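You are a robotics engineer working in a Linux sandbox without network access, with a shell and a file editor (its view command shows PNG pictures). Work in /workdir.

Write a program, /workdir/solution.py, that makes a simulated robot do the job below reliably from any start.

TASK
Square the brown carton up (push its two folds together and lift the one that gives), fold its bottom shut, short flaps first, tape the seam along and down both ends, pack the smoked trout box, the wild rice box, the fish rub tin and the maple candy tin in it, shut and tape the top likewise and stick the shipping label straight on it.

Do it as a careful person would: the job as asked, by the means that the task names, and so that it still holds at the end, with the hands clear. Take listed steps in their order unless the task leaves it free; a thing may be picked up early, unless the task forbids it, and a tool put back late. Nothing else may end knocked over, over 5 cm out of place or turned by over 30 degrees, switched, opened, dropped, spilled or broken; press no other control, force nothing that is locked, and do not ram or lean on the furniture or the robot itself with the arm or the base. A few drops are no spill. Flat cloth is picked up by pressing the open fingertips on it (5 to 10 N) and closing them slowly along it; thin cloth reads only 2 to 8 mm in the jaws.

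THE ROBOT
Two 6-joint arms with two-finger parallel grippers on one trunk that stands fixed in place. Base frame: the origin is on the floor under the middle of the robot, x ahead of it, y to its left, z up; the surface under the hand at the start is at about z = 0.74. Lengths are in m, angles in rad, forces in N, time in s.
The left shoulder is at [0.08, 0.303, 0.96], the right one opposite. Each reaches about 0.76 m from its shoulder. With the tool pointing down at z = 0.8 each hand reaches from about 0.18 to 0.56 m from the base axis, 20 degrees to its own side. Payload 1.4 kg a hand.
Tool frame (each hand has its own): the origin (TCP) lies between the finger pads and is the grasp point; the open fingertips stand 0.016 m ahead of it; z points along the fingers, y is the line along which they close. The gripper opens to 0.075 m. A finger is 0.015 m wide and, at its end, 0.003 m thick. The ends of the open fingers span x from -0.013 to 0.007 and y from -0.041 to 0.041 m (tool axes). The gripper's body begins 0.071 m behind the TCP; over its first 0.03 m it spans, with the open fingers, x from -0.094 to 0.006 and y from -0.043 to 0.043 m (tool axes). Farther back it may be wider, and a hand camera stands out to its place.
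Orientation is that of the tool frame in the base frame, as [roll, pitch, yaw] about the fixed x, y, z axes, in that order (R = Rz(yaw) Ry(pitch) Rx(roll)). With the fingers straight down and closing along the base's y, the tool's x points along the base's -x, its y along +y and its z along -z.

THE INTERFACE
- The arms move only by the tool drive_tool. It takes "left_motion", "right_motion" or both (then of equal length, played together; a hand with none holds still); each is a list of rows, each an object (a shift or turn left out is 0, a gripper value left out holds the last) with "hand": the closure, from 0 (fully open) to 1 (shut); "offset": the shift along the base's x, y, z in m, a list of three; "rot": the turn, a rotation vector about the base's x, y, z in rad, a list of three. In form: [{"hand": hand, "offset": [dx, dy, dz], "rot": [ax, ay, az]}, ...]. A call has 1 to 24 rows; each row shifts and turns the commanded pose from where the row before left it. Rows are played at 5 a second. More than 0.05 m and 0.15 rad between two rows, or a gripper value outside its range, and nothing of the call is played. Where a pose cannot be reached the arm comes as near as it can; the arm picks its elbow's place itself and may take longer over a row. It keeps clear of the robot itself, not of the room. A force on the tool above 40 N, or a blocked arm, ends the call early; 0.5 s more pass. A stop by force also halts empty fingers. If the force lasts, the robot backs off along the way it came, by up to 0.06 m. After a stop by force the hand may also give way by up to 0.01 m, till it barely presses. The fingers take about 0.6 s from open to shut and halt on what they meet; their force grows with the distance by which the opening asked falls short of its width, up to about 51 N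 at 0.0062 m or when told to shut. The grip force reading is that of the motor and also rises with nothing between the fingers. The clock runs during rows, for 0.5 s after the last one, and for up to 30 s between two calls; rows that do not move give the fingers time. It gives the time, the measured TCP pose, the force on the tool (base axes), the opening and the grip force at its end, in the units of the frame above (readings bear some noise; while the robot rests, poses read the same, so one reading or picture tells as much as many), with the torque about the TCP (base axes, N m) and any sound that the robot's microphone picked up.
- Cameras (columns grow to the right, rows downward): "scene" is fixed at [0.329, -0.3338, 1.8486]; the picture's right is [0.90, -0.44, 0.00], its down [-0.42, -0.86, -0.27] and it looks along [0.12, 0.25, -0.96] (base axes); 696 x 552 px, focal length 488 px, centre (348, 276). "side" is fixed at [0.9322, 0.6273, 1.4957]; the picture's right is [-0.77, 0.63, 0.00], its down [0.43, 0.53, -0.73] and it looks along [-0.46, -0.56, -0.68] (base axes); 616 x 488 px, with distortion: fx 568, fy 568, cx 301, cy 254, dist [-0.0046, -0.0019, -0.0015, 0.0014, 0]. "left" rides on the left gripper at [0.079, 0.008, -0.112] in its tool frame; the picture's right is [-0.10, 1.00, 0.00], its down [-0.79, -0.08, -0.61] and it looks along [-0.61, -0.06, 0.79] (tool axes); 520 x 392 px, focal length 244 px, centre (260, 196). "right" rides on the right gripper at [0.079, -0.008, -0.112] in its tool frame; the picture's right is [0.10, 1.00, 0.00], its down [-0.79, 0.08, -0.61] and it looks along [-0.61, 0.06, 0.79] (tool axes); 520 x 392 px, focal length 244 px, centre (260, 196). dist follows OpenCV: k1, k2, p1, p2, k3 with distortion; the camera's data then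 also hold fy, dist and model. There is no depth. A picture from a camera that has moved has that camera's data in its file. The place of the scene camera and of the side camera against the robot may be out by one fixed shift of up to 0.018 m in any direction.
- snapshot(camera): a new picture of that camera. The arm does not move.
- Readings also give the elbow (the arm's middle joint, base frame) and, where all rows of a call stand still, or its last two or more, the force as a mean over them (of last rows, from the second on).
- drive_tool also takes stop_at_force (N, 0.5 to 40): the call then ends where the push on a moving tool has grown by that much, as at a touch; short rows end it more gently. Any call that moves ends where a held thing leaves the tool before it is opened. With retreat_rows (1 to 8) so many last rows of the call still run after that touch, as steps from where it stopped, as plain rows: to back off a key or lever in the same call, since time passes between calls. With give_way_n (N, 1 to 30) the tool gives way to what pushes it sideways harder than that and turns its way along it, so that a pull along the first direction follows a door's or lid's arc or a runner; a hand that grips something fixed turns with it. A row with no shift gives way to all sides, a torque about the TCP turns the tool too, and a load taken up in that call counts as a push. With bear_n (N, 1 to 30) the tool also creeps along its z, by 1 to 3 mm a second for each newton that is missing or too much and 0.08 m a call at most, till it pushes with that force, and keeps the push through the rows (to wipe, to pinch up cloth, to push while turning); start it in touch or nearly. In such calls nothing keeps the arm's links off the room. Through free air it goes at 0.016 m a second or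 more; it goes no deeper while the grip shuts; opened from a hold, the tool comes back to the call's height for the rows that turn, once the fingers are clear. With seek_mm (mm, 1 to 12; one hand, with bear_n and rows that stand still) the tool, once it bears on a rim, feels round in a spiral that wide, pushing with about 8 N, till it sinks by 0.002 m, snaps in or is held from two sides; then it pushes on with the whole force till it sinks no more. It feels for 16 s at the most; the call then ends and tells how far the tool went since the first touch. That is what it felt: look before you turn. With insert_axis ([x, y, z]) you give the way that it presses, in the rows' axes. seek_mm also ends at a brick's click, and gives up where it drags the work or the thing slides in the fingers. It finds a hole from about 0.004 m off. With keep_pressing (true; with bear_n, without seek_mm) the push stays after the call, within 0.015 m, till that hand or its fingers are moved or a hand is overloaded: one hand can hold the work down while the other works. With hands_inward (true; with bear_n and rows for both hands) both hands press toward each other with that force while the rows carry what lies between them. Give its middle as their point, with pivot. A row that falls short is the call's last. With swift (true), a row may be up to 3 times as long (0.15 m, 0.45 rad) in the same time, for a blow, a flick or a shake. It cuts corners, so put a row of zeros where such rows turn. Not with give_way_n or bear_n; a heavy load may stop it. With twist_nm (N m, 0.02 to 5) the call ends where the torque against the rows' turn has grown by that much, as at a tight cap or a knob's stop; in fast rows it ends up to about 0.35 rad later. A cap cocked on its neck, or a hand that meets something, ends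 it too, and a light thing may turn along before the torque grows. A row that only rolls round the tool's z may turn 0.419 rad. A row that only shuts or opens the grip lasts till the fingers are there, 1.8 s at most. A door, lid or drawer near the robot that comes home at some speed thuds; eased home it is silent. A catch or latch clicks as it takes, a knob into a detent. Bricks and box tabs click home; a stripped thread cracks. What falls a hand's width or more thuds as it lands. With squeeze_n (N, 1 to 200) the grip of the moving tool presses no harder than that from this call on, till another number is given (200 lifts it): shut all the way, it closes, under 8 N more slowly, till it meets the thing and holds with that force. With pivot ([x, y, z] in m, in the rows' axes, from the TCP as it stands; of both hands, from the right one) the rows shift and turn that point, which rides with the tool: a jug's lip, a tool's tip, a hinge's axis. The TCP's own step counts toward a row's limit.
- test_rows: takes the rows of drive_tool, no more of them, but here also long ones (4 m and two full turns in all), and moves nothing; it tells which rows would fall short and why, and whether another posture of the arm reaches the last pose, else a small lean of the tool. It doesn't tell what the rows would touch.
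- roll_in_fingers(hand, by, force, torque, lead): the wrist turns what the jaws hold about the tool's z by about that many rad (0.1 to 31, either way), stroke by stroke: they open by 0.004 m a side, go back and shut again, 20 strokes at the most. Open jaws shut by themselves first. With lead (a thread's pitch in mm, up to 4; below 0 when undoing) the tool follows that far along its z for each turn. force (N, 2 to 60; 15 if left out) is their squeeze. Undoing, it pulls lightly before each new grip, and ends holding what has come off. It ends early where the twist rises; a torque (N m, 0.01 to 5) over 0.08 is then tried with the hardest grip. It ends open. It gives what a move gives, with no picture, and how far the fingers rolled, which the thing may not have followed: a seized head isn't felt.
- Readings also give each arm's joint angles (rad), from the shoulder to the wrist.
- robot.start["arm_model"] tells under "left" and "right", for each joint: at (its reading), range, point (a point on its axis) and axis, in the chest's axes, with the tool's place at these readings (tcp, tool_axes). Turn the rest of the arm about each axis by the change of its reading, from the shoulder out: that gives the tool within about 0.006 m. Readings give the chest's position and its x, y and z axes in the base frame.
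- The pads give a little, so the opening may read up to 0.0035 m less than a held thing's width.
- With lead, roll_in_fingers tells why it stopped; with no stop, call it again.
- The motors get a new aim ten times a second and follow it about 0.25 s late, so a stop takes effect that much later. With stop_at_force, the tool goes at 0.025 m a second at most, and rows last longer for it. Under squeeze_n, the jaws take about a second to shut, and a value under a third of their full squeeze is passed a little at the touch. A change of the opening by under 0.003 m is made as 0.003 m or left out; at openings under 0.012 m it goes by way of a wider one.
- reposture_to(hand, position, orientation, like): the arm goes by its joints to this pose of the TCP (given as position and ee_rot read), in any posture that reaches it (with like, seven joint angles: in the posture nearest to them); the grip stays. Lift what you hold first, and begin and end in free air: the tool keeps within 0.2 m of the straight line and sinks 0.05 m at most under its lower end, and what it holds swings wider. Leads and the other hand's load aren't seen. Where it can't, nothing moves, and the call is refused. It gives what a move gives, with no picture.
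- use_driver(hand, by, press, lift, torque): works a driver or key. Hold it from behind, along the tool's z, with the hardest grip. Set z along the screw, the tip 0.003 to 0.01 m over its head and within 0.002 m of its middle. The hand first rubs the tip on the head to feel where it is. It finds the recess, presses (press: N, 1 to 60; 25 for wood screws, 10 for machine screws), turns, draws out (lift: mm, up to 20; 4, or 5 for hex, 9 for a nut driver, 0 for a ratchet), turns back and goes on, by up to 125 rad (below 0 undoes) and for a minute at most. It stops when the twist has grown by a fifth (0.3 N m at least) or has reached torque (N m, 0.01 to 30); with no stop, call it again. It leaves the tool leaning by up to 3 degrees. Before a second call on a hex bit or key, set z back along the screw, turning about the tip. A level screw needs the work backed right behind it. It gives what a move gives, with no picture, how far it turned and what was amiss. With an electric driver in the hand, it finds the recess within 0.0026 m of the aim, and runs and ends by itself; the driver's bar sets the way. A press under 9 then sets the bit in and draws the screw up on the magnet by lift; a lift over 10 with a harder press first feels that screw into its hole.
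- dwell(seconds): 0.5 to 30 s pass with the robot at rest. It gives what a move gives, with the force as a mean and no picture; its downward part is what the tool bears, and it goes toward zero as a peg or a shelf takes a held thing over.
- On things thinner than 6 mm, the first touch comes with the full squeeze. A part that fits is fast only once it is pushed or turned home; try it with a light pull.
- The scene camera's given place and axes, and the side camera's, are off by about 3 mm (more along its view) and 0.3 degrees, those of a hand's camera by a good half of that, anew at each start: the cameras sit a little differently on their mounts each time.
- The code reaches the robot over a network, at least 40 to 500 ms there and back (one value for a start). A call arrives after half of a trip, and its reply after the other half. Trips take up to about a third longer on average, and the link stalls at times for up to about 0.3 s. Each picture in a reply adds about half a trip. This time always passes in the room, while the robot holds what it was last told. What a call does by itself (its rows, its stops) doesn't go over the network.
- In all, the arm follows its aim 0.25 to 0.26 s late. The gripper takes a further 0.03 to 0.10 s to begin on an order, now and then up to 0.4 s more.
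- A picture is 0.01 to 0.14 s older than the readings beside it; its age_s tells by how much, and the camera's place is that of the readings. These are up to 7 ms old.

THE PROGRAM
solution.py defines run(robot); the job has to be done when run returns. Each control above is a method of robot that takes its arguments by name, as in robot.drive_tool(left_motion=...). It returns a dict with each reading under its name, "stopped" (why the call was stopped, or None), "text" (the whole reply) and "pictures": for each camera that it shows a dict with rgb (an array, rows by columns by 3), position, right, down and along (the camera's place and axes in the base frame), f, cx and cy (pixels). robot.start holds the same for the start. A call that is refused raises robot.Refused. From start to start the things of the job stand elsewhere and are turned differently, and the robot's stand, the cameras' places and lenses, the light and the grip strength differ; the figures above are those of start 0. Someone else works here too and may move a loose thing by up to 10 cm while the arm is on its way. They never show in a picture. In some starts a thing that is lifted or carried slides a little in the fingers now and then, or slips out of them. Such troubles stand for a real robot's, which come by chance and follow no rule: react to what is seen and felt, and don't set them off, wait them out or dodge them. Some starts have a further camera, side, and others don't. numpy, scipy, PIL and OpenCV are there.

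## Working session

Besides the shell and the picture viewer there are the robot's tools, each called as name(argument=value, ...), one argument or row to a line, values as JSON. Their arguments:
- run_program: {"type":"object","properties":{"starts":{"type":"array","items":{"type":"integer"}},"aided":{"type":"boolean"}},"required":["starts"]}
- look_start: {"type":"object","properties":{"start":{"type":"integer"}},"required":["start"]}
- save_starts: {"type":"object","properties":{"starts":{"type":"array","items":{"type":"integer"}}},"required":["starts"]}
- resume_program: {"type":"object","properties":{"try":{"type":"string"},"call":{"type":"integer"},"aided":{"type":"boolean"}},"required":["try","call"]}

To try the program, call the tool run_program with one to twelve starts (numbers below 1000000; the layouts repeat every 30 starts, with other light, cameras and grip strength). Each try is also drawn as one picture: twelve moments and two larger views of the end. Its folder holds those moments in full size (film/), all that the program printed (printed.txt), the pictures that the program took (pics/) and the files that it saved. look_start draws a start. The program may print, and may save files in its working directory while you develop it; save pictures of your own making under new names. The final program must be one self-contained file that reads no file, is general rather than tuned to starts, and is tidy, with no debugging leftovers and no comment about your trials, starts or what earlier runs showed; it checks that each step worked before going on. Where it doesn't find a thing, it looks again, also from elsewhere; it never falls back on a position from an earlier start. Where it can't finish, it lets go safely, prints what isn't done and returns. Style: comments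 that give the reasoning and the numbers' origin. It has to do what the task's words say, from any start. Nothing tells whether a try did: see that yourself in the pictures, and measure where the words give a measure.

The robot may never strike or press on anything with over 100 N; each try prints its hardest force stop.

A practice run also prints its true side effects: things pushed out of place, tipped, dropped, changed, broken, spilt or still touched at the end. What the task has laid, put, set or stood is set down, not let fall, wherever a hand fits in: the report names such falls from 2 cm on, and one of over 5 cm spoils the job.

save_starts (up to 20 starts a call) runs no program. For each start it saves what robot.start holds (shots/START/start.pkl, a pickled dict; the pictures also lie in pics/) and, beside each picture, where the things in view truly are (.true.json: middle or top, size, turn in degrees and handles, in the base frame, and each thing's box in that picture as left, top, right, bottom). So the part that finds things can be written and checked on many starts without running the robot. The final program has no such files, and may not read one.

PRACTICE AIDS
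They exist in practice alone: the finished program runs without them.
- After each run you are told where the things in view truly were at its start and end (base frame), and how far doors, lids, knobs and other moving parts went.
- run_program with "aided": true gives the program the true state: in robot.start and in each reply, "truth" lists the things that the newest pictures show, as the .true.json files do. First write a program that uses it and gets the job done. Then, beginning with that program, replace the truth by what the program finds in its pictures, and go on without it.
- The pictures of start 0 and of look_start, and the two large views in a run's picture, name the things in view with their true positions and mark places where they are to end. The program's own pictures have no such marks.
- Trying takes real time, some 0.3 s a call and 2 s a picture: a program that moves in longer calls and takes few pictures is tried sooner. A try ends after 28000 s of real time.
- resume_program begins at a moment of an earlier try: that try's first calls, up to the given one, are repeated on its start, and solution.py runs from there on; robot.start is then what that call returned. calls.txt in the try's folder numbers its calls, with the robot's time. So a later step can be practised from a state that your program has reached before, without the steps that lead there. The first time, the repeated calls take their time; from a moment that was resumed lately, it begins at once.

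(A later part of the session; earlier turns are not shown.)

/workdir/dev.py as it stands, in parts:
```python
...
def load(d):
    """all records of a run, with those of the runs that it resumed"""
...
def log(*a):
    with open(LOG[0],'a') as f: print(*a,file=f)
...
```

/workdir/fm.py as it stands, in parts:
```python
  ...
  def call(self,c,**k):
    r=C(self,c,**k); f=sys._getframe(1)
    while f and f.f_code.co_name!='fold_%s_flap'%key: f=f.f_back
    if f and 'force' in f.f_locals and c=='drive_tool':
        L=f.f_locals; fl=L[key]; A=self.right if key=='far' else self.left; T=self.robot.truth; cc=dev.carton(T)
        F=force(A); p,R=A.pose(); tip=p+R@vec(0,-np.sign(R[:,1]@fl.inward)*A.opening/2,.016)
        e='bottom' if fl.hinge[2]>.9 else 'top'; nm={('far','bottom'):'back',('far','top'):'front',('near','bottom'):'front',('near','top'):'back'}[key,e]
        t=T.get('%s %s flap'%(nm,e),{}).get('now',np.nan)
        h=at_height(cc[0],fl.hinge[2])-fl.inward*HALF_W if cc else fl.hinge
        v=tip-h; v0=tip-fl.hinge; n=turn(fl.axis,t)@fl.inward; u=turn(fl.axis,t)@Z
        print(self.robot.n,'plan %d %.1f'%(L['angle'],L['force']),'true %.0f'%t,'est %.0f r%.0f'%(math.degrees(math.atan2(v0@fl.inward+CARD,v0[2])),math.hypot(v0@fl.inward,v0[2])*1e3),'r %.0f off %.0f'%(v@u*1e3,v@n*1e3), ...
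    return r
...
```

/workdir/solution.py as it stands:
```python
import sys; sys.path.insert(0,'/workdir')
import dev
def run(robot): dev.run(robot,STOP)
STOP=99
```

```bash
cd /workdir && ./py - <<'E'
import dev,glob
for d in sorted(glob.glob('runs/089_*')):
    r=dev.load(d); L=[l.split() for l in open(d+'/log.txt') if l[0].isdigit() and l.split()[1][-1]=='s']
    seen=set()
    for n in sorted(r):
        t=r[n][2].get('text','')
        for l in t.splitlines():
            if 'out of reach' in l or l.startswith('stopped') or 'keeps clear' in l:
                w=next((x[2] for x in L if int(x[0])>=n),'?')
                if 'held thing' in l and ('short_flaps' in w or 'inside' in w): continue
                if w not in seen: print(d[9:],n,w,l.replace('out of reach, approached as far as the arm can','OOR')[:170])
                seen.add(w)
E
./lg 089_12 214 228 | cut -c1-150
```

```text
start14 347 take_good:1221 stopped in row 5 (left hand): the held thing left the tool; the commanded pose is now the measured one
start19 335 take_good:1221 stopped in row 5 (left hand): the held thing left the tool; the commanded pose is now the measured one
start23 235 lay_tape:1721 stopped in row 2 (right hand): the arm was blocked; the commanded pose is now the measured one
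start5 332 pack:1855 left hand OOR: row 1 (row 1: the arm can't take that pose from this posture; short by 0.0 m and 0.052 rad)
214 press_over:1593 L[-5,1,4 r2 w35.3] R[8,1,2 r3 w50.2] c 438,-109,871 h0.8 t90 w92 B[96 95 3 39] T[0 - 2 -] 
215 press_over:1593 L[-4,1,4 r1 w35.3] R[-11,-1,-14 r4 w49.9] c 438,-108,871 h0.8 t90 w92 B[96 95 3 80] 
216 press_over:1593 L[2,0,5 r1 w35.0] R[-21,-6,-17 r7 w49.3] c 455,-108,871 h2.6 t90 w90 B[96 95 -3 91] T[0 - -5 -] 
217 press_over:1604 L[2,0,5 r1 w35.0] R[-3,1,1 r1 w49.0] c 455,-108,871 h1.5 t90 w92 B[96 95 -5 86] T[0 - -4 -] 
218 fold_far_flap:1624 R[-3,2,-2 r1 w49.6] c 452,-108,871 h1.8 t90 w92 B[96 95 -2 49] 
220 see_while_held:1560 R[-2,0,-5 r1 w49.6] c 450,-108,871 h1.8 t90 w92 B[96 95 -2 49] 
221 = fit_carton (454,-109 h2.0 (-3.12 49 98.9 93.3 2) 0.86) T c 450,-108,871 h1.8 t90 w92 B[96 95 -2 49]
223 fold_far_flap:1620 R[-4,1,-7 r2 w49.6] 
225 fold_far_flap:1622 R[8,1,7 r3 w49.6] c 448,-109,871 h1.8 t90 w91 B[95 95 1 58] 
226 press_over:1593 L[5,1,4 r1 w35.3] R[-29,4,-18 r8 w49.9] c 450,-110,871 h1.3 t90 w92 B[95 95 -0 73] 
227 press_over:1604 L[4,-1,5 r1 w35.0] R[1,3,3 r1 w49.6] c 450,-110,871 h1.3 t90 w92 B[95 95 -0 63] 
228 fold_far_flap:1624 R[-3,2,-6 r1 w49.6] c 450,-110,871 h1.3 t90 w91 B[95 95 0 49] 
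```

```bash
cd /workdir && ./lg 089_12 207 214 | cut -c1-150; for s in 12 2 16; do ./py fm.py far 089_$s 2>&1 | tail -1; done; sed -i "s/f.f_code.co_name!='fold_%s_flap'%key/f.f_code.co_name!='press_over'/; s/if f and 'force' in f.f_locals and c=='drive_tool':/if f and 'goal' in f.f_locals and c=='drive_tool' and (f.f_locals['self'].hand=='right')==(key=='far'):/; s/fl=L\[key\]/fl=L['self']/; s/(L\['angle'\],L\['force'\])/(L['goal'],L['extra'])/" fm.py; for s in 12 2 16; do echo -- $s; ./py fm.py far 089_$s | awk '!seen[$3$4$6]++' | head -16; done; ./lg 089_21 238 256 | cut -c1-150;  ./lg 089_9 234 250 | cut -c1-150
```

```text
208 fold_far_flap:1622 R[3,-1,-6 r1 w49.6] c 448,-106,872 h5.6 t90 w89 B[97 95 3 1] 
209 press_over:1593 L[-2,2,4 r0 w35.3] R[-3,0,-8 r2 w49.9] c 442,-106,871 h2.1 t90 w92 B[96 95 2 13] 
210 press_over:1593 L[-3,1,4 r1 w35.3] R[-1,1,-7 r1 w50.2] c 440,-107,871 h1.8 t90 w92 B[96 95 3 23] 
211 press_over:1593 L[-5,1,4 r1 w35.3] R[12,0,1 r3 w50.2] c 438,-108,871 h0.8 t90 w92 B[96 95 3 24] T[0 - 2 -] 
212 press_over:1593 L[-5,1,4 r1 w35.3] R[15,1,4 r4 w50.2] c 438,-108,871 h0.8 t90 w92 B[96 95 3 25] T[0 - 2 -] 
213 press_over:1593 L[-5,1,3 r2 w35.3] R[12,1,3 r3 w50.2] c 438,-109,871 h0.8 t90 w92 B[96 95 3 29] T[0 - 2 -] 
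214 press_over:1593 L[-5,1,4 r2 w35.3] R[8,1,2 r3 w50.2] c 438,-109,871 h0.8 t90 w92 B[96 95 3 39] T[0 - 2 -] 
-- 12
209 plan 8 0.0 true 13 est 12 r53 r 51 off -12 Fn 3.6 Fr 1.8 M 0.21
210 plan 27 -0.6 true 23 est 31 r56 r 51 off -5 Fn 6.1 Fr 1.5 M 0.32
211 plan 46 -1.0 true 24 est 35 r56 r 50 off -4 Fn 7.8 Fr 0.5 M 0.39
212 plan 49 -0.0 true 25 est 35 r56 r 50 off -5 Fn 8.5 Fr -0.6 M 0.43
213 plan 50 1.0 true 29 est 38 r57 r 50 off -5 Fn 8.6 Fr -0.9 M 0.43
214 plan 52 2.0 true 39 est 45 r58 r 49 off -7 Fn 8.9 Fr -0.3 M 0.44
215 plan 60 2.9 true 80 est 75 r66 r 53 off -9 Fn 5.2 Fr 3.2 M 0.31
216 plan 90 1.9 true 91 est 101 r87 r 89 off 16 Fn 4.7 Fr -1.9 M 0.45
217 plan 90 1.9 true 86 est 98 r88 r 89 off 19 Fn -1.5 Fr 0.5 M -0.14
226 plan 38 0.0 true 73 est 67 r72 r 67 off -10 Fn 1.3 Fr 2.5 M 0.11
227 plan 38 0.0 true 63 est 61 r73 r 69 off -6 Fn -0.5 Fr 2.2 M -0.02
237 plan 38 0.0 true 72 est 66 r70 r 67 off -9 Fn 1.3 Fr 2.3 M 0.11
258 plan 38 0.0 true 71 est 65 r71 r 68 off -10 Fn 2.0 Fr 1.8 M 0.15
259 plan 38 0.0 true 62 est 59 r71 r 69 off -6 Fn -0.6 Fr 2.4 M -0.03
268 plan 38 0.0 true 74 est 68 r72 r 69 off -10 Fn 1.3 Fr 2.0 M 0.11
269 plan 38 0.0 true 65 est 63 r74 r 71 off -6 Fn -0.9 Fr 2.5 M -0.05
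-- 2
194 plan 8 0.0 true 11 est 7 r60 r 60 off -7 Fn 2.9 Fr -0.2 M 0.17
195 plan 22 0.1 true 23 est 25 r59 r 59 off -1 Fn 5.1 Fr -1.2 M 0.30
196 plan 39 -0.2 true 30 est 32 r60 r 60 off -1 Fn 7.9 Fr -1.3 M 0.48
197 plan 46 0.8 true 46 est 45 r60 r 60 off -4 Fn 8.1 Fr -0.2 M 0.48
198 plan 59 1.0 true 69 est 63 r59 r 59 off -7 Fn 7.0 Fr 2.0 M 0.43
199 plan 78 0.6 true 90 est 83 r63 r 63 off -8 Fn 6.5 Fr 1.4 M 0.42
200 plan 90 -0.0 true 90 est 82 r53 r 53 off -8 Fn 8.7 Fr 0.9 M 0.47
202 plan 90 -0.0 true 85 est 78 r64 r 64 off -8 Fn 2.1 Fr 0.6 M 0.14
203 plan 90 -0.0 true 53 est 50 r60 r 60 off -5 Fn -0.3 Fr 0.7 M -0.01
204 plan 90 -0.0 true 52 est 36 r82 r 78 off -24 Fn -0.6 Fr 0.8 M -0.03
433 plan 8 0.0 true 17 est 8 r58 r 58 off -8 Fn 3.3 Fr 0.9 M 0.20
434 plan 23 -0.0 true 26 est 22 r58 r 58 off -5 Fn 6.9 Fr 2.1 M 0.42
435 plan 36 0.2 true 41 est 37 r57 r 58 off -5 Fn 7.1 Fr 2.3 M 0.42
436 plan 51 0.2 true 55 est 49 r56 r 57 off -7 Fn 6.7 Fr 2.7 M 0.40
437 plan 63 0.6 true 70 est 62 r54 r 55 off -8 Fn 5.9 Fr 3.2 M 0.35
438 plan 77 0.7 true 90 est 83 r65 r 66 off -9 Fn 6.4 Fr 1.0 M 0.43
-- 16
186 plan 8 0.0 true 12 est 8 r59 r 58 off -12 Fn 3.3 Fr 0.5 M 0.20
187 plan 23 -0.0 true 24 est 26 r59 r 57 off -5 Fn 5.2 Fr -0.5 M 0.29
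188 plan 40 -0.3 true 30 est 33 r59 r 56 off -5 Fn 7.3 Fr -1.0 M 0.41
189 plan 48 0.6 true 42 est 42 r60 r 55 off -6 Fn 7.9 Fr -1.3 M 0.43
190 plan 57 1.3 true 64 est 60 r60 r 54 off -8 Fn 7.6 Fr 0.6 M 0.41
191 plan 75 1.0 true 91 est 85 r66 r 59 off -7 Fn 6.4 Fr 1.0 M 0.39
192 plan 90 -0.0 true 91 est 85 r56 r 50 off -6 Fn 8.6 Fr 0.8 M 0.44
194 plan 90 -0.0 true 85 est 80 r67 r 62 off -7 Fn 2.3 Fr 0.3 M 0.15
195 plan 90 -0.0 true 53 est 52 r60 r 56 off -6 Fn -0.2 Fr 0.6 M -0.01
196 plan 90 -0.0 true 51 est 37 r81 r 75 off -26 Fn -0.4 Fr 0.9 M -0.00
427 plan 8 0.0 true 17 est 9 r59 r 59 off -8 Fn 3.0 Fr -0.4 M 0.17
428 plan 24 -0.1 true 27 est 24 r57 r 58 off -4 Fn 6.4 Fr -0.0 M 0.37
429 plan 38 -0.1 true 43 est 39 r57 r 57 off -5 Fn 7.7 Fr 1.7 M 0.45
430 plan 53 -0.1 true 53 est 49 r56 r 57 off -6 Fn 7.4 Fr 1.0 M 0.43
431 plan 63 0.5 true 66 est 61 r56 r 56 off -6 Fn 7.3 Fr 1.4 M 0.42
432 plan 76 0.9 true 87 est 81 r64 r 65 off -7 Fn 7.6 Fr 0.6 M 0.49
238 = spot_gun 276,-219 h-66.4 T -
240 take_gun:1148 R[-1,2,1 r1 w54.9] c 447,-108,871 h-1.0 t90 w92 B[90 95 90 90] G 279,-219,769 y-67 t0 
243 = still_there True 
244 reach:380 R[17,7,10 r5 w55.2] B[90 95 90 89] T[- -0 -6 -] 
245 take_gun:1159 R[-1,1,-2 r1 w54.9] c 449,-108,871 h-1.0 t90 w92 B[90 95 90 90] G 287,-216,769 y-69 t0 
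247 take_gun:1143 R[0,1,0 r1 w54.9] B[90 95 90 90] T[0 - -3 4] G - 
248 = spot_gun 283,-215 h-67.9 T -
250 take_gun:1148 R[-1,3,0 r1 w54.9] c 448,-108,871 h-1.0 t90 w92 B[90 95 90 90] G 287,-216,769 y-69 t0 
253 = still_there True 
254 reach:380 R[15,5,11 r4 w55.2] B[90 95 90 89] T[- -0 -6 -] 
255 take_gun:1159 R[-4,-1,-1 r0 w54.9] c 449,-108,871 h-1.0 t90 w92 B[90 95 90 90] G 291,-215,769 y-70 t0 
234 take_gun:1148 R[-3,-2,-1 r1 w55.4] c 441,-110,871 h-2.6 t90 w92 B[90 95 90 90] G 273,-228,769 y-65 t0 
236 = still_there True 
237 reach:380 R[19,4,11 r5 w55.7] B[90 95 90 90] 
238 take_gun:1159 R[-1,-2,1 r1 w55.4] c 446,-111,871 h-2.3 t90 w92 B[90 95 90 90] G 279,-226,769 y-66 t0 
240 take_gun:1143 R[-3,0,-2 r1 w55.4] B[90 95 90 90] T[-0 - -3 4] G - 
241 = spot_gun 276,-229 h-66.0 T -
243 take_gun:1148 R[-1,-1,-1 r0 w55.4] c 444,-111,871 h-2.3 t90 w92 B[90 95 90 90] G 279,-226,769 y-66 t0 
244 = still_there False 
245 take_gun:1159 R[-2,-1,-2 r1 w55.4] 
247 take_gun:1143 R[-4,-1,-1 r1 w55.4] B[90 95 90 90] T[-0 - -2 3] G - 
248 = spot_gun 277,-232 h-65.2 T -
250 take_gun:1148 R[-3,-1,-4 r1 w55.4] c 444,-111,871 h-2.6 t90 w92 B[90 95 90 90] G 279,-226,769 y-66 t0 
```

```bash
cd /workdir && wc -l parts/*.py && cat parts/00_head.py parts/10_geometry.py parts/20_motion.py
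```

```text
   15 parts/00_head.py
  140 parts/10_geometry.py
  289 parts/20_motion.py
  156 parts/30_calibration.py
  233 parts/40_vision.py
   84 parts/45_carton_vision.py
  209 parts/50_room.py
  179 parts/60_clear.py
  123 parts/70_erect.py
  249 parts/75_flaps.py
  106 parts/80_tape.py
   86 parts/85_pack.py
   79 parts/88_label.py
   37 parts/90_run.py
 1985 total
"""Square up a carton, shut and tape its bottom, pack it, shut and tape its top, and label it.

Lengths are in m, forces in N, headings and tilts in degrees, joint angles in rad.
A carton's heading h is the direction across it: ahead(h) points to its far long
wall and ahead(h + 90) along the seam, to the robot's left.
"""
import itertools
import math
import re
from collections import namedtuple

import cv2
import numpy as np
from scipy import ndimage, optimize

# ---------------------------------------------------------------- geometry

X, Y, Z = np.eye(3)
ZERO = np.zeros(3)
SIDE = {"left": 1, "right": -1}
TABLE = 0.74


class Failed(Exception):
    """A step did not work."""


class Stopped(Failed):
    """The robot stopped an arm."""


def vec(*values):
    return np.array(values, float)


def norm(v):
    return float(np.linalg.norm(v))


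def unit(v):
    return v / np.linalg.norm(v)


def at_height(p, z):
    return vec(p[0], p[1], z)


def ahead(heading):
    a = math.radians(heading)
    return vec(math.cos(a), math.sin(a), 0)


def heading_of(v):
    return math.degrees(math.atan2(v[1], v[0]))


def wrap(angle, period=360):
    return (angle + period / 2) % period - period / 2


def spin(rotation_vector):
    return cv2.Rodrigues(np.asarray(rotation_vector, float))[0]


def rotvec(R):
    return cv2.Rodrigues(R)[0].ravel()


def turn(axis, degrees):
    return spin(axis * math.radians(degrees))


def frame(z, x):
    """Axes with the given z, and with x as near to the given x as can be."""
    z = unit(z)
    x = unit(x - z * (x @ z))
    return np.stack([x, np.cross(z, x), z], 1)


DOWN = frame(-Z, -X)


def down(yaw=0, pitch=0, roll=0):
    """Fingers down, their tips leaning by pitch towards ahead(yaw) and by roll to its left."""
    return turn(Z, yaw) @ turn(X, roll) @ turn(Y, -pitch) @ DOWN


def tip_at(p, R, x=0.0, y=0.0):
    """The TCP that brings the point (x, y) of the fingers' ends, 0.016 ahead of it, to p."""
    return p - R @ vec(x, y, 0.016)


def closure(opening):
    return 1 - opening / 0.075


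# ---------------------------------------------------------------- kinematics

# The chain of robot.start["arm_model"], with the upper arm upright and the rest pointing ahead
# at zero. Its third joint is fixed, which leaves six. Each link is the one after its joint.
JOINT_AXES = (Z, Y, Y, Y, Z, X)
LINKS = (vec(0.02, 0, 0), vec(0, 0, 0.264), vec(0.245, 0, 0.06), vec(0.074, 0, 0), ZERO,
         vec(0.1663, 0, -0.044))
TOOL_AT_ZERO = frame(X, -Z)
LOWEST = vec(-2.5, -1.536, -1.536, -1.536, -1.536, -2.059)
HIGHEST = vec(2.5, 2.059, 1.483, 1.536, 1.536, 2.059)
STRETCH = 0.514  # from shoulder to wrist, with the elbow 0.2 rad short of straight
CAMERA = vec(0.087, 0, -0.122)  # in the tool frame: its housing, a ball of 0.017 m
PLATE_EDGE = 0.16  # the plate that bears the arms ends here; it spans y = +-0.45 at z = 0.85


def shoulder(hand):
    return vec(0.06, 0.3 * SIDE[hand], 0.96)


def chain(hand, q):
    """The TCP, the tool's axes, and a point and the direction of each joint's axis."""
    p, R, points, axes = shoulder(hand), np.eye(3), [], []
    for angle, axis, link in zip(q, JOINT_AXES, LINKS):
        points.append(p)
        axes.append(R @ axis)
        R = R @ spin(axis * angle)
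        p = p + R @ link
    return p, R @ TOOL_AT_ZERO, np.array(points), np.array(axes)


def forward(hand, q):
    return chain(hand, q)[:2]


def inverse(hand, p, R):
    """Joint angles for a pose, or for the nearest at full stretch; and the reach that is to spare."""
    M = R @ TOOL_AT_ZERO.T
    x, y, z = p - M @ LINKS[5] - shoulder(hand)
    azimuth = math.atan2(y, x)
    M = spin(-Z * azimuth) @ M
    pitch = math.atan2(-M[2, 0], M[0, 0])
    out = math.hypot(x, y) - LINKS[0][0] - LINKS[3][0] * math.cos(pitch)
    up = z + LINKS[3][0] * math.sin(pitch)
    upper, fore = LINKS[1][2], math.hypot(*LINKS[2])
    distance = math.hypot(out, up)
    bend = math.acos(max(-1, (min(distance, STRETCH) ** 2 - upper ** 2 - fore ** 2) / (2 * upper * fore)))
    lift = math.atan2(out, up) - math.atan2(fore * math.sin(bend), upper + fore * math.cos(bend))
    elbow = bend - math.atan2(LINKS[2][0], LINKS[2][2])
    q = vec(azimuth, lift, elbow, wrap(pitch - lift - elbow, 2 * math.pi),
            math.asin(max(-1, min(1, M[1, 0]))), math.atan2(-M[1, 2], M[1, 1]))
    return q, STRETCH - distance


def joint_torques(hand, q, forces):
    """The joints' torques from forces, given as (place in the tool's frame, force)."""
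    p, R, points, axes = chain(hand, q)
    return sum((np.cross(p + R @ place - points, force) * axes).sum(1) for place, force in forces)


# ---------------------------------------------------------------- motion

# A joint trails its command by torque / STIFFNESS and by its FRICTION band: both follow from
# commanded against read joint angles. Beyond the reading it gives way by FLEX, as the hand
# cameras show. The hand's weight, and its place in the tool frame, serve only for that sag.
STIFFNESS = vec(80, 80, 80, 10, 10, 10)
FRICTION = vec(0.0045, 0.009, 0.008, 0.008, 0.009, 0.007)
FLEX = np.radians([0, 0.1, 0.09, 0.4, 0.8, 0])
HAND_WEIGHT = (vec(-0.032, 0, -0.11), -7.5 * Z)
FINGERTIPS = vec(0, 0, 0.012)

# A waypoint: the true pose, the closure, and the force to press with. None keeps the last.
Way = namedtuple("Way", "p R grip push", defaults=[None] * 4)


class Arm:
    """One arm: turns true poses into commands, and readings into true poses."""

    def __init__(self, hand, reading):
        self.hand = hand
        self.offsets, self.shift = np.zeros(6), ZERO  # true less read; set by calibrate()
        self.load, self.contact = (ZERO, 0.0), FINGERTIPS
        self.origin = None  # the pose at which it took what it carries
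        self.push = ZERO
        self.update(reading)
        self.restart()

    def update(self, reading):
        roll, pitch, yaw = reading[self.hand + "_ee_rot"]
        self.read_pose = (vec(*reading[self.hand + "_position"]),
                          spin(Z * yaw) @ spin(Y * pitch) @ spin(X * roll))
        self.read_q = inverse(self.hand, *self.read_pose)[0]
        self.opening = reading[self.hand + "_grip_width"]

    def restart(self):
        """Go on from where the arm is."""
        self.take_stop()
        self.push, self.rubbing, self.trim = ZERO, np.zeros(6), np.zeros(6)
        self.q, (self.p, self.R) = self.true_q(), self.pose()

    def take_stop(self):
        """A stop makes the pose of that moment the command. A load then draws the arm down from it."""
        self.sent = forward(self.hand, self.read_q + 0.75 * self.bearing(self.read_q) / STIFFNESS)
        self.unsure = True

    def find_command(self):
        """After a stop the command is in some doubt. At rest in free air, the lag shows its error."""
        p, R = self.pose()
        if self.unsure and (norm(p - self.p) > 0.005 or norm(rotvec(R @ self.R.T)) > 0.03):
            self.sent = (self.sent[0] + p - self.p, R @ self.R.T @ self.sent[1])
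        self.unsure = False

    def bearing(self, q):
        place, weight = self.load
        return joint_torques(self.hand, q, [(place, weight * Z)])

    def pressing(self, q):
        return joint_torques(self.hand, q, [(self.contact, self.push)])

    def sag(self, q):
        return FLEX * (joint_torques(self.hand, q, [HAND_WEIGHT]) - self.bearing(q) - self.pressing(q))

    def true_q(self):
        return self.read_q + self.offsets + self.sag(self.read_q)

    def pose(self):
        p, R = forward(self.hand, self.true_q())
        return p + self.shift, R

    def lag(self):
        """Where the TCP is, less where it should be."""
        return self.pose()[0] - self.p

    def carry(self, mass_at, weight):
        """Bear a weight that hangs at this point from here on."""
        self.load = (self.R.T @ (mass_at - self.p), weight)

    def aim(self, p, R, push):
        """The pose to command so that the tool comes to rest at p, R and presses with push."""
        q = inverse(self.hand, p - self.shift, R)[0]
        # A joint's friction changes sides within 0.002 rad of turning back.
        self.rubbing = np.clip(self.rubbing + (q - self.q) / 0.002, -1, 1)
        self.trim = self.trim * math.exp(-norm(q - self.q) / 0.8)  # it holds near where it was found
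        self.q, self.p, self.R, self.push = q, p, R, push
        rest = q - self.offsets - self.sag(q)
        free = rest + self.bearing(q) / STIFFNESS + FRICTION * self.rubbing + self.trim
        lead, read = self.pressing(q) / STIFFNESS, forward(self.hand, rest)[0]
        for part in np.linspace(1, 0, 41):  # the robot takes an arm 0.1 m from its command for blocked
            command = forward(self.hand, np.clip(free + part * lead, LOWEST + 0.005, HIGHEST - 0.005))
            if norm(command[0] - p) < 0.092 and norm(command[0] - read) < 0.086:
                break
        return command

    def margin(self, p, R):
        """How far a pose is from the arm's limits, in rad; 0.01 m counts as 0.08 rad."""
        q, spare = inverse(self.hand, p - self.shift, R)
        x, y, z = p + R @ CAMERA
        clear = max(x - PLATE_EDGE - 0.015, abs(y) - 0.47, z - 1.04)  # of the plate and the shoulder
        return min((q - self.offsets - LOWEST).min(), (HIGHEST - q + self.offsets).min(), 8 * spare, 8 * clear)

    def leaned(self, p, R):
        """R, leaned away from the shoulder by as little as it takes to reach p with ease."""
        axis = np.cross(unit(at_height(p - shoulder(self.hand), 0)), Z)
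        return max((turn(axis, lean) @ R for lean in range(0, 62, 2)), key=lambda Q: min(self.margin(p, Q), 0.12))

    def raised(self, p, R, grip=None):
        """A waypoint in free air, where the tool may lean if it has to."""
        return Way(p, self.leaned(p, R), grip, ZERO)

    def rise(self, z):
        return self.raised(at_height(self.p, max(z, self.p[2])), self.R)

    def swing(self, *goals):
        """Waypoints that go to each goal by turning all joints evenly."""
        q, ways = self.q, []
        for goal in goals:
            end = inverse(self.hand, goal.p - self.shift, goal.R)[0]
            for f in np.linspace(0, 1, 2 + int(np.abs(end - q).max() / 0.12))[1:]:
                p, R = forward(self.hand, q + (end - q) * f)
                ways.append(Way(p + self.shift, R, goal.grip, ZERO))
            q = end
        return ways


class Rig:
    """Both arms and the cameras."""

    def __init__(self, robot):
        self.robot = robot
        self.arms = {hand: Arm(hand, robot.start) for hand in SIDE}
        self.left, self.right = self.arms["left"], self.arms["right"]
        self.mounts = {camera: np.zeros(6) for camera in ("scene", *SIDE)}
        self.heard, self.doubted = "", []

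    def call(self, control, **arguments):
        try:
            reply = getattr(self.robot, control)(**arguments)
        except self.robot.Refused as refusal:
            raise Failed(f"a call was refused ({refusal})")
        if "left_position" in reply:
            for arm in self.arms.values():
                arm.update(reply)
        self.heard += " ".join(line for line in reply["text"].splitlines() if "heard" in line)
        return reply

    def move(self, left=None, right=None, step=0.03, swivel=0.11, hold=0):
        """Lead the hands through their waypoints in step, then stay for hold rows."""
        lists = {self.arms[hand]: ways if isinstance(ways, list) else [ways]
                 for hand, ways in (("left", left), ("right", right)) if ways is not None}
        rows = []
        for ways in itertools.zip_longest(*lists.values(), fillvalue=Way()):
            legs, count = {}, 1
            for arm, way in zip(lists, ways):
                shift = ZERO if way.p is None else way.p - arm.p
                twist = ZERO if way.R is None else rotvec(way.R @ arm.R.T)
                extra = ZERO if way.push is None else way.push - arm.push
                legs[arm] = (arm.p, arm.R, arm.push, shift, twist, extra, way.grip)
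                # Forces grow by 2 N a row at most.
                count = max(count, math.ceil(max(norm(shift) / step, norm(twist) / swivel,
                                                 norm(extra) / 2) - 1e-6))
            for f in np.arange(1, count + 1) / count:
                rows.append({arm: (*arm.aim(p + shift * f, spin(twist * f) @ R, push + extra * f), grip)
                             for arm, (p, R, push, shift, twist, extra, grip) in legs.items()})
        self.play(rows + rows[-1:] * hold)

    def play(self, rows):
        """Send commanded poses, in calls of 24 rows of at most 0.05 m and 0.15 rad."""
        jolts = 0
        while rows:
            motions, sources, done = {arm: [] for arm in rows[0]}, [], 0
            while done < len(rows) and len(sources) < 24:
                gaps = {arm: (p - arm.sent[0], rotvec(R @ arm.sent[1].T), grip)
                        for arm, (p, R, grip) in rows[done].items()}
                parts = max(1, *(math.ceil(max(norm(shift) / 0.049, norm(twist) / 0.148))
                                 for shift, twist, _ in gaps.values()))
                for arm, (shift, twist, grip) in gaps.items():
                    row = {"offset": (shift / parts).tolist(), "rot": (twist / parts).tolist()}
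                    motions[arm].append(row if grip is None else dict(row, hand=float(grip)))
                    arm.sent = (arm.sent[0] + shift / parts, spin(twist / parts) @ arm.sent[1])
                sources.append(done)
                done += parts == 1
            reply = self.call("drive_tool", **{arm.hand + "_motion": m for arm, m in motions.items()})
            for arm in motions:
                arm.unsure |= "out of reach" in reply["text"]
            stopped = reply["stopped"]
            if stopped:
                row = re.search(r"row (\d+)", stopped)
                jolts += "passed its limit" in stopped
                # A held thing "leaves" when a flap slides off the fingers, too; true losses show in
                # the opening. And arms this soft reach the force limit only in the jolt of a touch.
                if not row or not ("held thing left" in stopped or "passed its limit" in stopped and jolts == 1):
                    for arm in self.arms.values():
                        arm.restart()
                    raise Stopped(f"an arm stopped ({stopped})")
                # The stop also takes the push from an arm that was holding still.
                idle = {arm: (*arm.sent, None) for arm in self.arms.values() if arm not in motions}
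                rows, done = [{**idle, **row} for row in rows], sources[int(row.group(1)) - 1]
                for arm in self.arms.values():
                    arm.take_stop()
            rows = rows[done:]

    def travel(self, left=None, right=None):
        """A quick move through free air."""
        self.move(left, right, step=0.045, swivel=0.14)

    def settle(self, *hands):
        """In free air: take out what the joints' friction has left, down to 2 mm and a degree."""
        for _ in range(2):
            ways = {}
            for hand in hands:
                arm = self.arms[hand]
                p, R = arm.pose()
                if norm(p - arm.p) > 0.002 or norm(rotvec(R @ arm.R.T)) > 0.015:
                    error = arm.q - arm.true_q()
                    off = np.abs(error) > 0.002
                    arm.rubbing = np.where(off, np.sign(error), arm.rubbing)
                    arm.trim = np.clip(arm.trim + np.where(off, 0.8 * error, 0), -0.04, 0.04)
                    ways[hand] = Way()
            if ways:
                self.move(**ways)

    def reach(self, step=0.015, **ways):
        """The last stretch to a grip. Say whether the fingers got there without meeting anything."""
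        try:
            self.move(step=step, **ways)
            if all(norm(self.arms[hand].lag()) < 0.009 for hand in ways):
                self.settle(*ways)
                return True
        except Stopped:
            pass
        return False

    def park(self, *hands):
        """Beside the trunk, where the scene camera sees past the arms."""
        goals = {hand: Way(vec(0.16, 0.58 * SIDE[hand], 1.0), down(75 * SIDE[hand])) for hand in hands}
        ways = {hand: self.arms[hand].swing(goal) for hand, goal in goals.items()
                if norm(self.arms[hand].p - goal.p) > 0.02}
        if ways:
            self.travel(**ways)
            for hand in ways:
                self.arms[hand].find_command()

    def look(self, camera="scene"):
        picture = self.call("snapshot", camera=camera)["pictures"][camera]
        view = View(picture, self.arms.get(camera))
        return view.corrected(self.mounts[camera], self.arms.get(camera))


class View:
    """A picture and its camera. Axes: right, down, along."""

    def __init__(self, picture, arm):
        self.rgb, self.f = np.asarray(picture["rgb"]), picture["f"]
        self.centre = vec(picture["cx"], picture["cy"]) - 0.5  # counted from a pixel's middle
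        self.p, self.R = vec(*picture["position"]), frame(vec(*picture["along"]), vec(*picture["right"]))
        self.hand = arm.hand if arm else None
        if arm:
            p, R = arm.read_pose
            self.mount = (R.T @ (self.p - p), R.T @ self.R)
            self.q = arm.read_q + arm.sag(arm.read_q)
        else:
            self.mount = (self.p, self.R)

    def place(self, error, offsets=None, shift=None):
        """The camera's pose for an error (shift, turn) of its mount and for its arm's errors."""
        p, R = self.mount[0] + error[:3], spin(error[3:]) @ self.mount[1]
        if self.hand:
            tcp, tool = forward(self.hand, self.q + offsets)
            return tcp + shift + tool @ p, tool @ R
        return p, R

    def corrected(self, error, arm):
        self.p, self.R = self.place(error, arm.offsets, arm.shift) if arm else self.place(error)
        return self

    def project(self, points):
        seen = (np.asarray(points) - self.p) @ self.R
        return self.centre + self.f * seen[..., :2] / np.maximum(seen[..., 2:], 0.01)

    def bearings(self, pixels):
        flat = (np.asarray(pixels, float) - self.centre) / self.f
        rays = np.concatenate([flat, np.ones_like(flat[..., :1])], -1)
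        return rays / np.linalg.norm(rays, axis=-1, keepdims=True)

    def on_plane(self, pixels, z):
        rays = self.bearings(pixels) @ self.R.T
        return self.p + rays * (z - self.p[2]) / rays[..., 2:]
```

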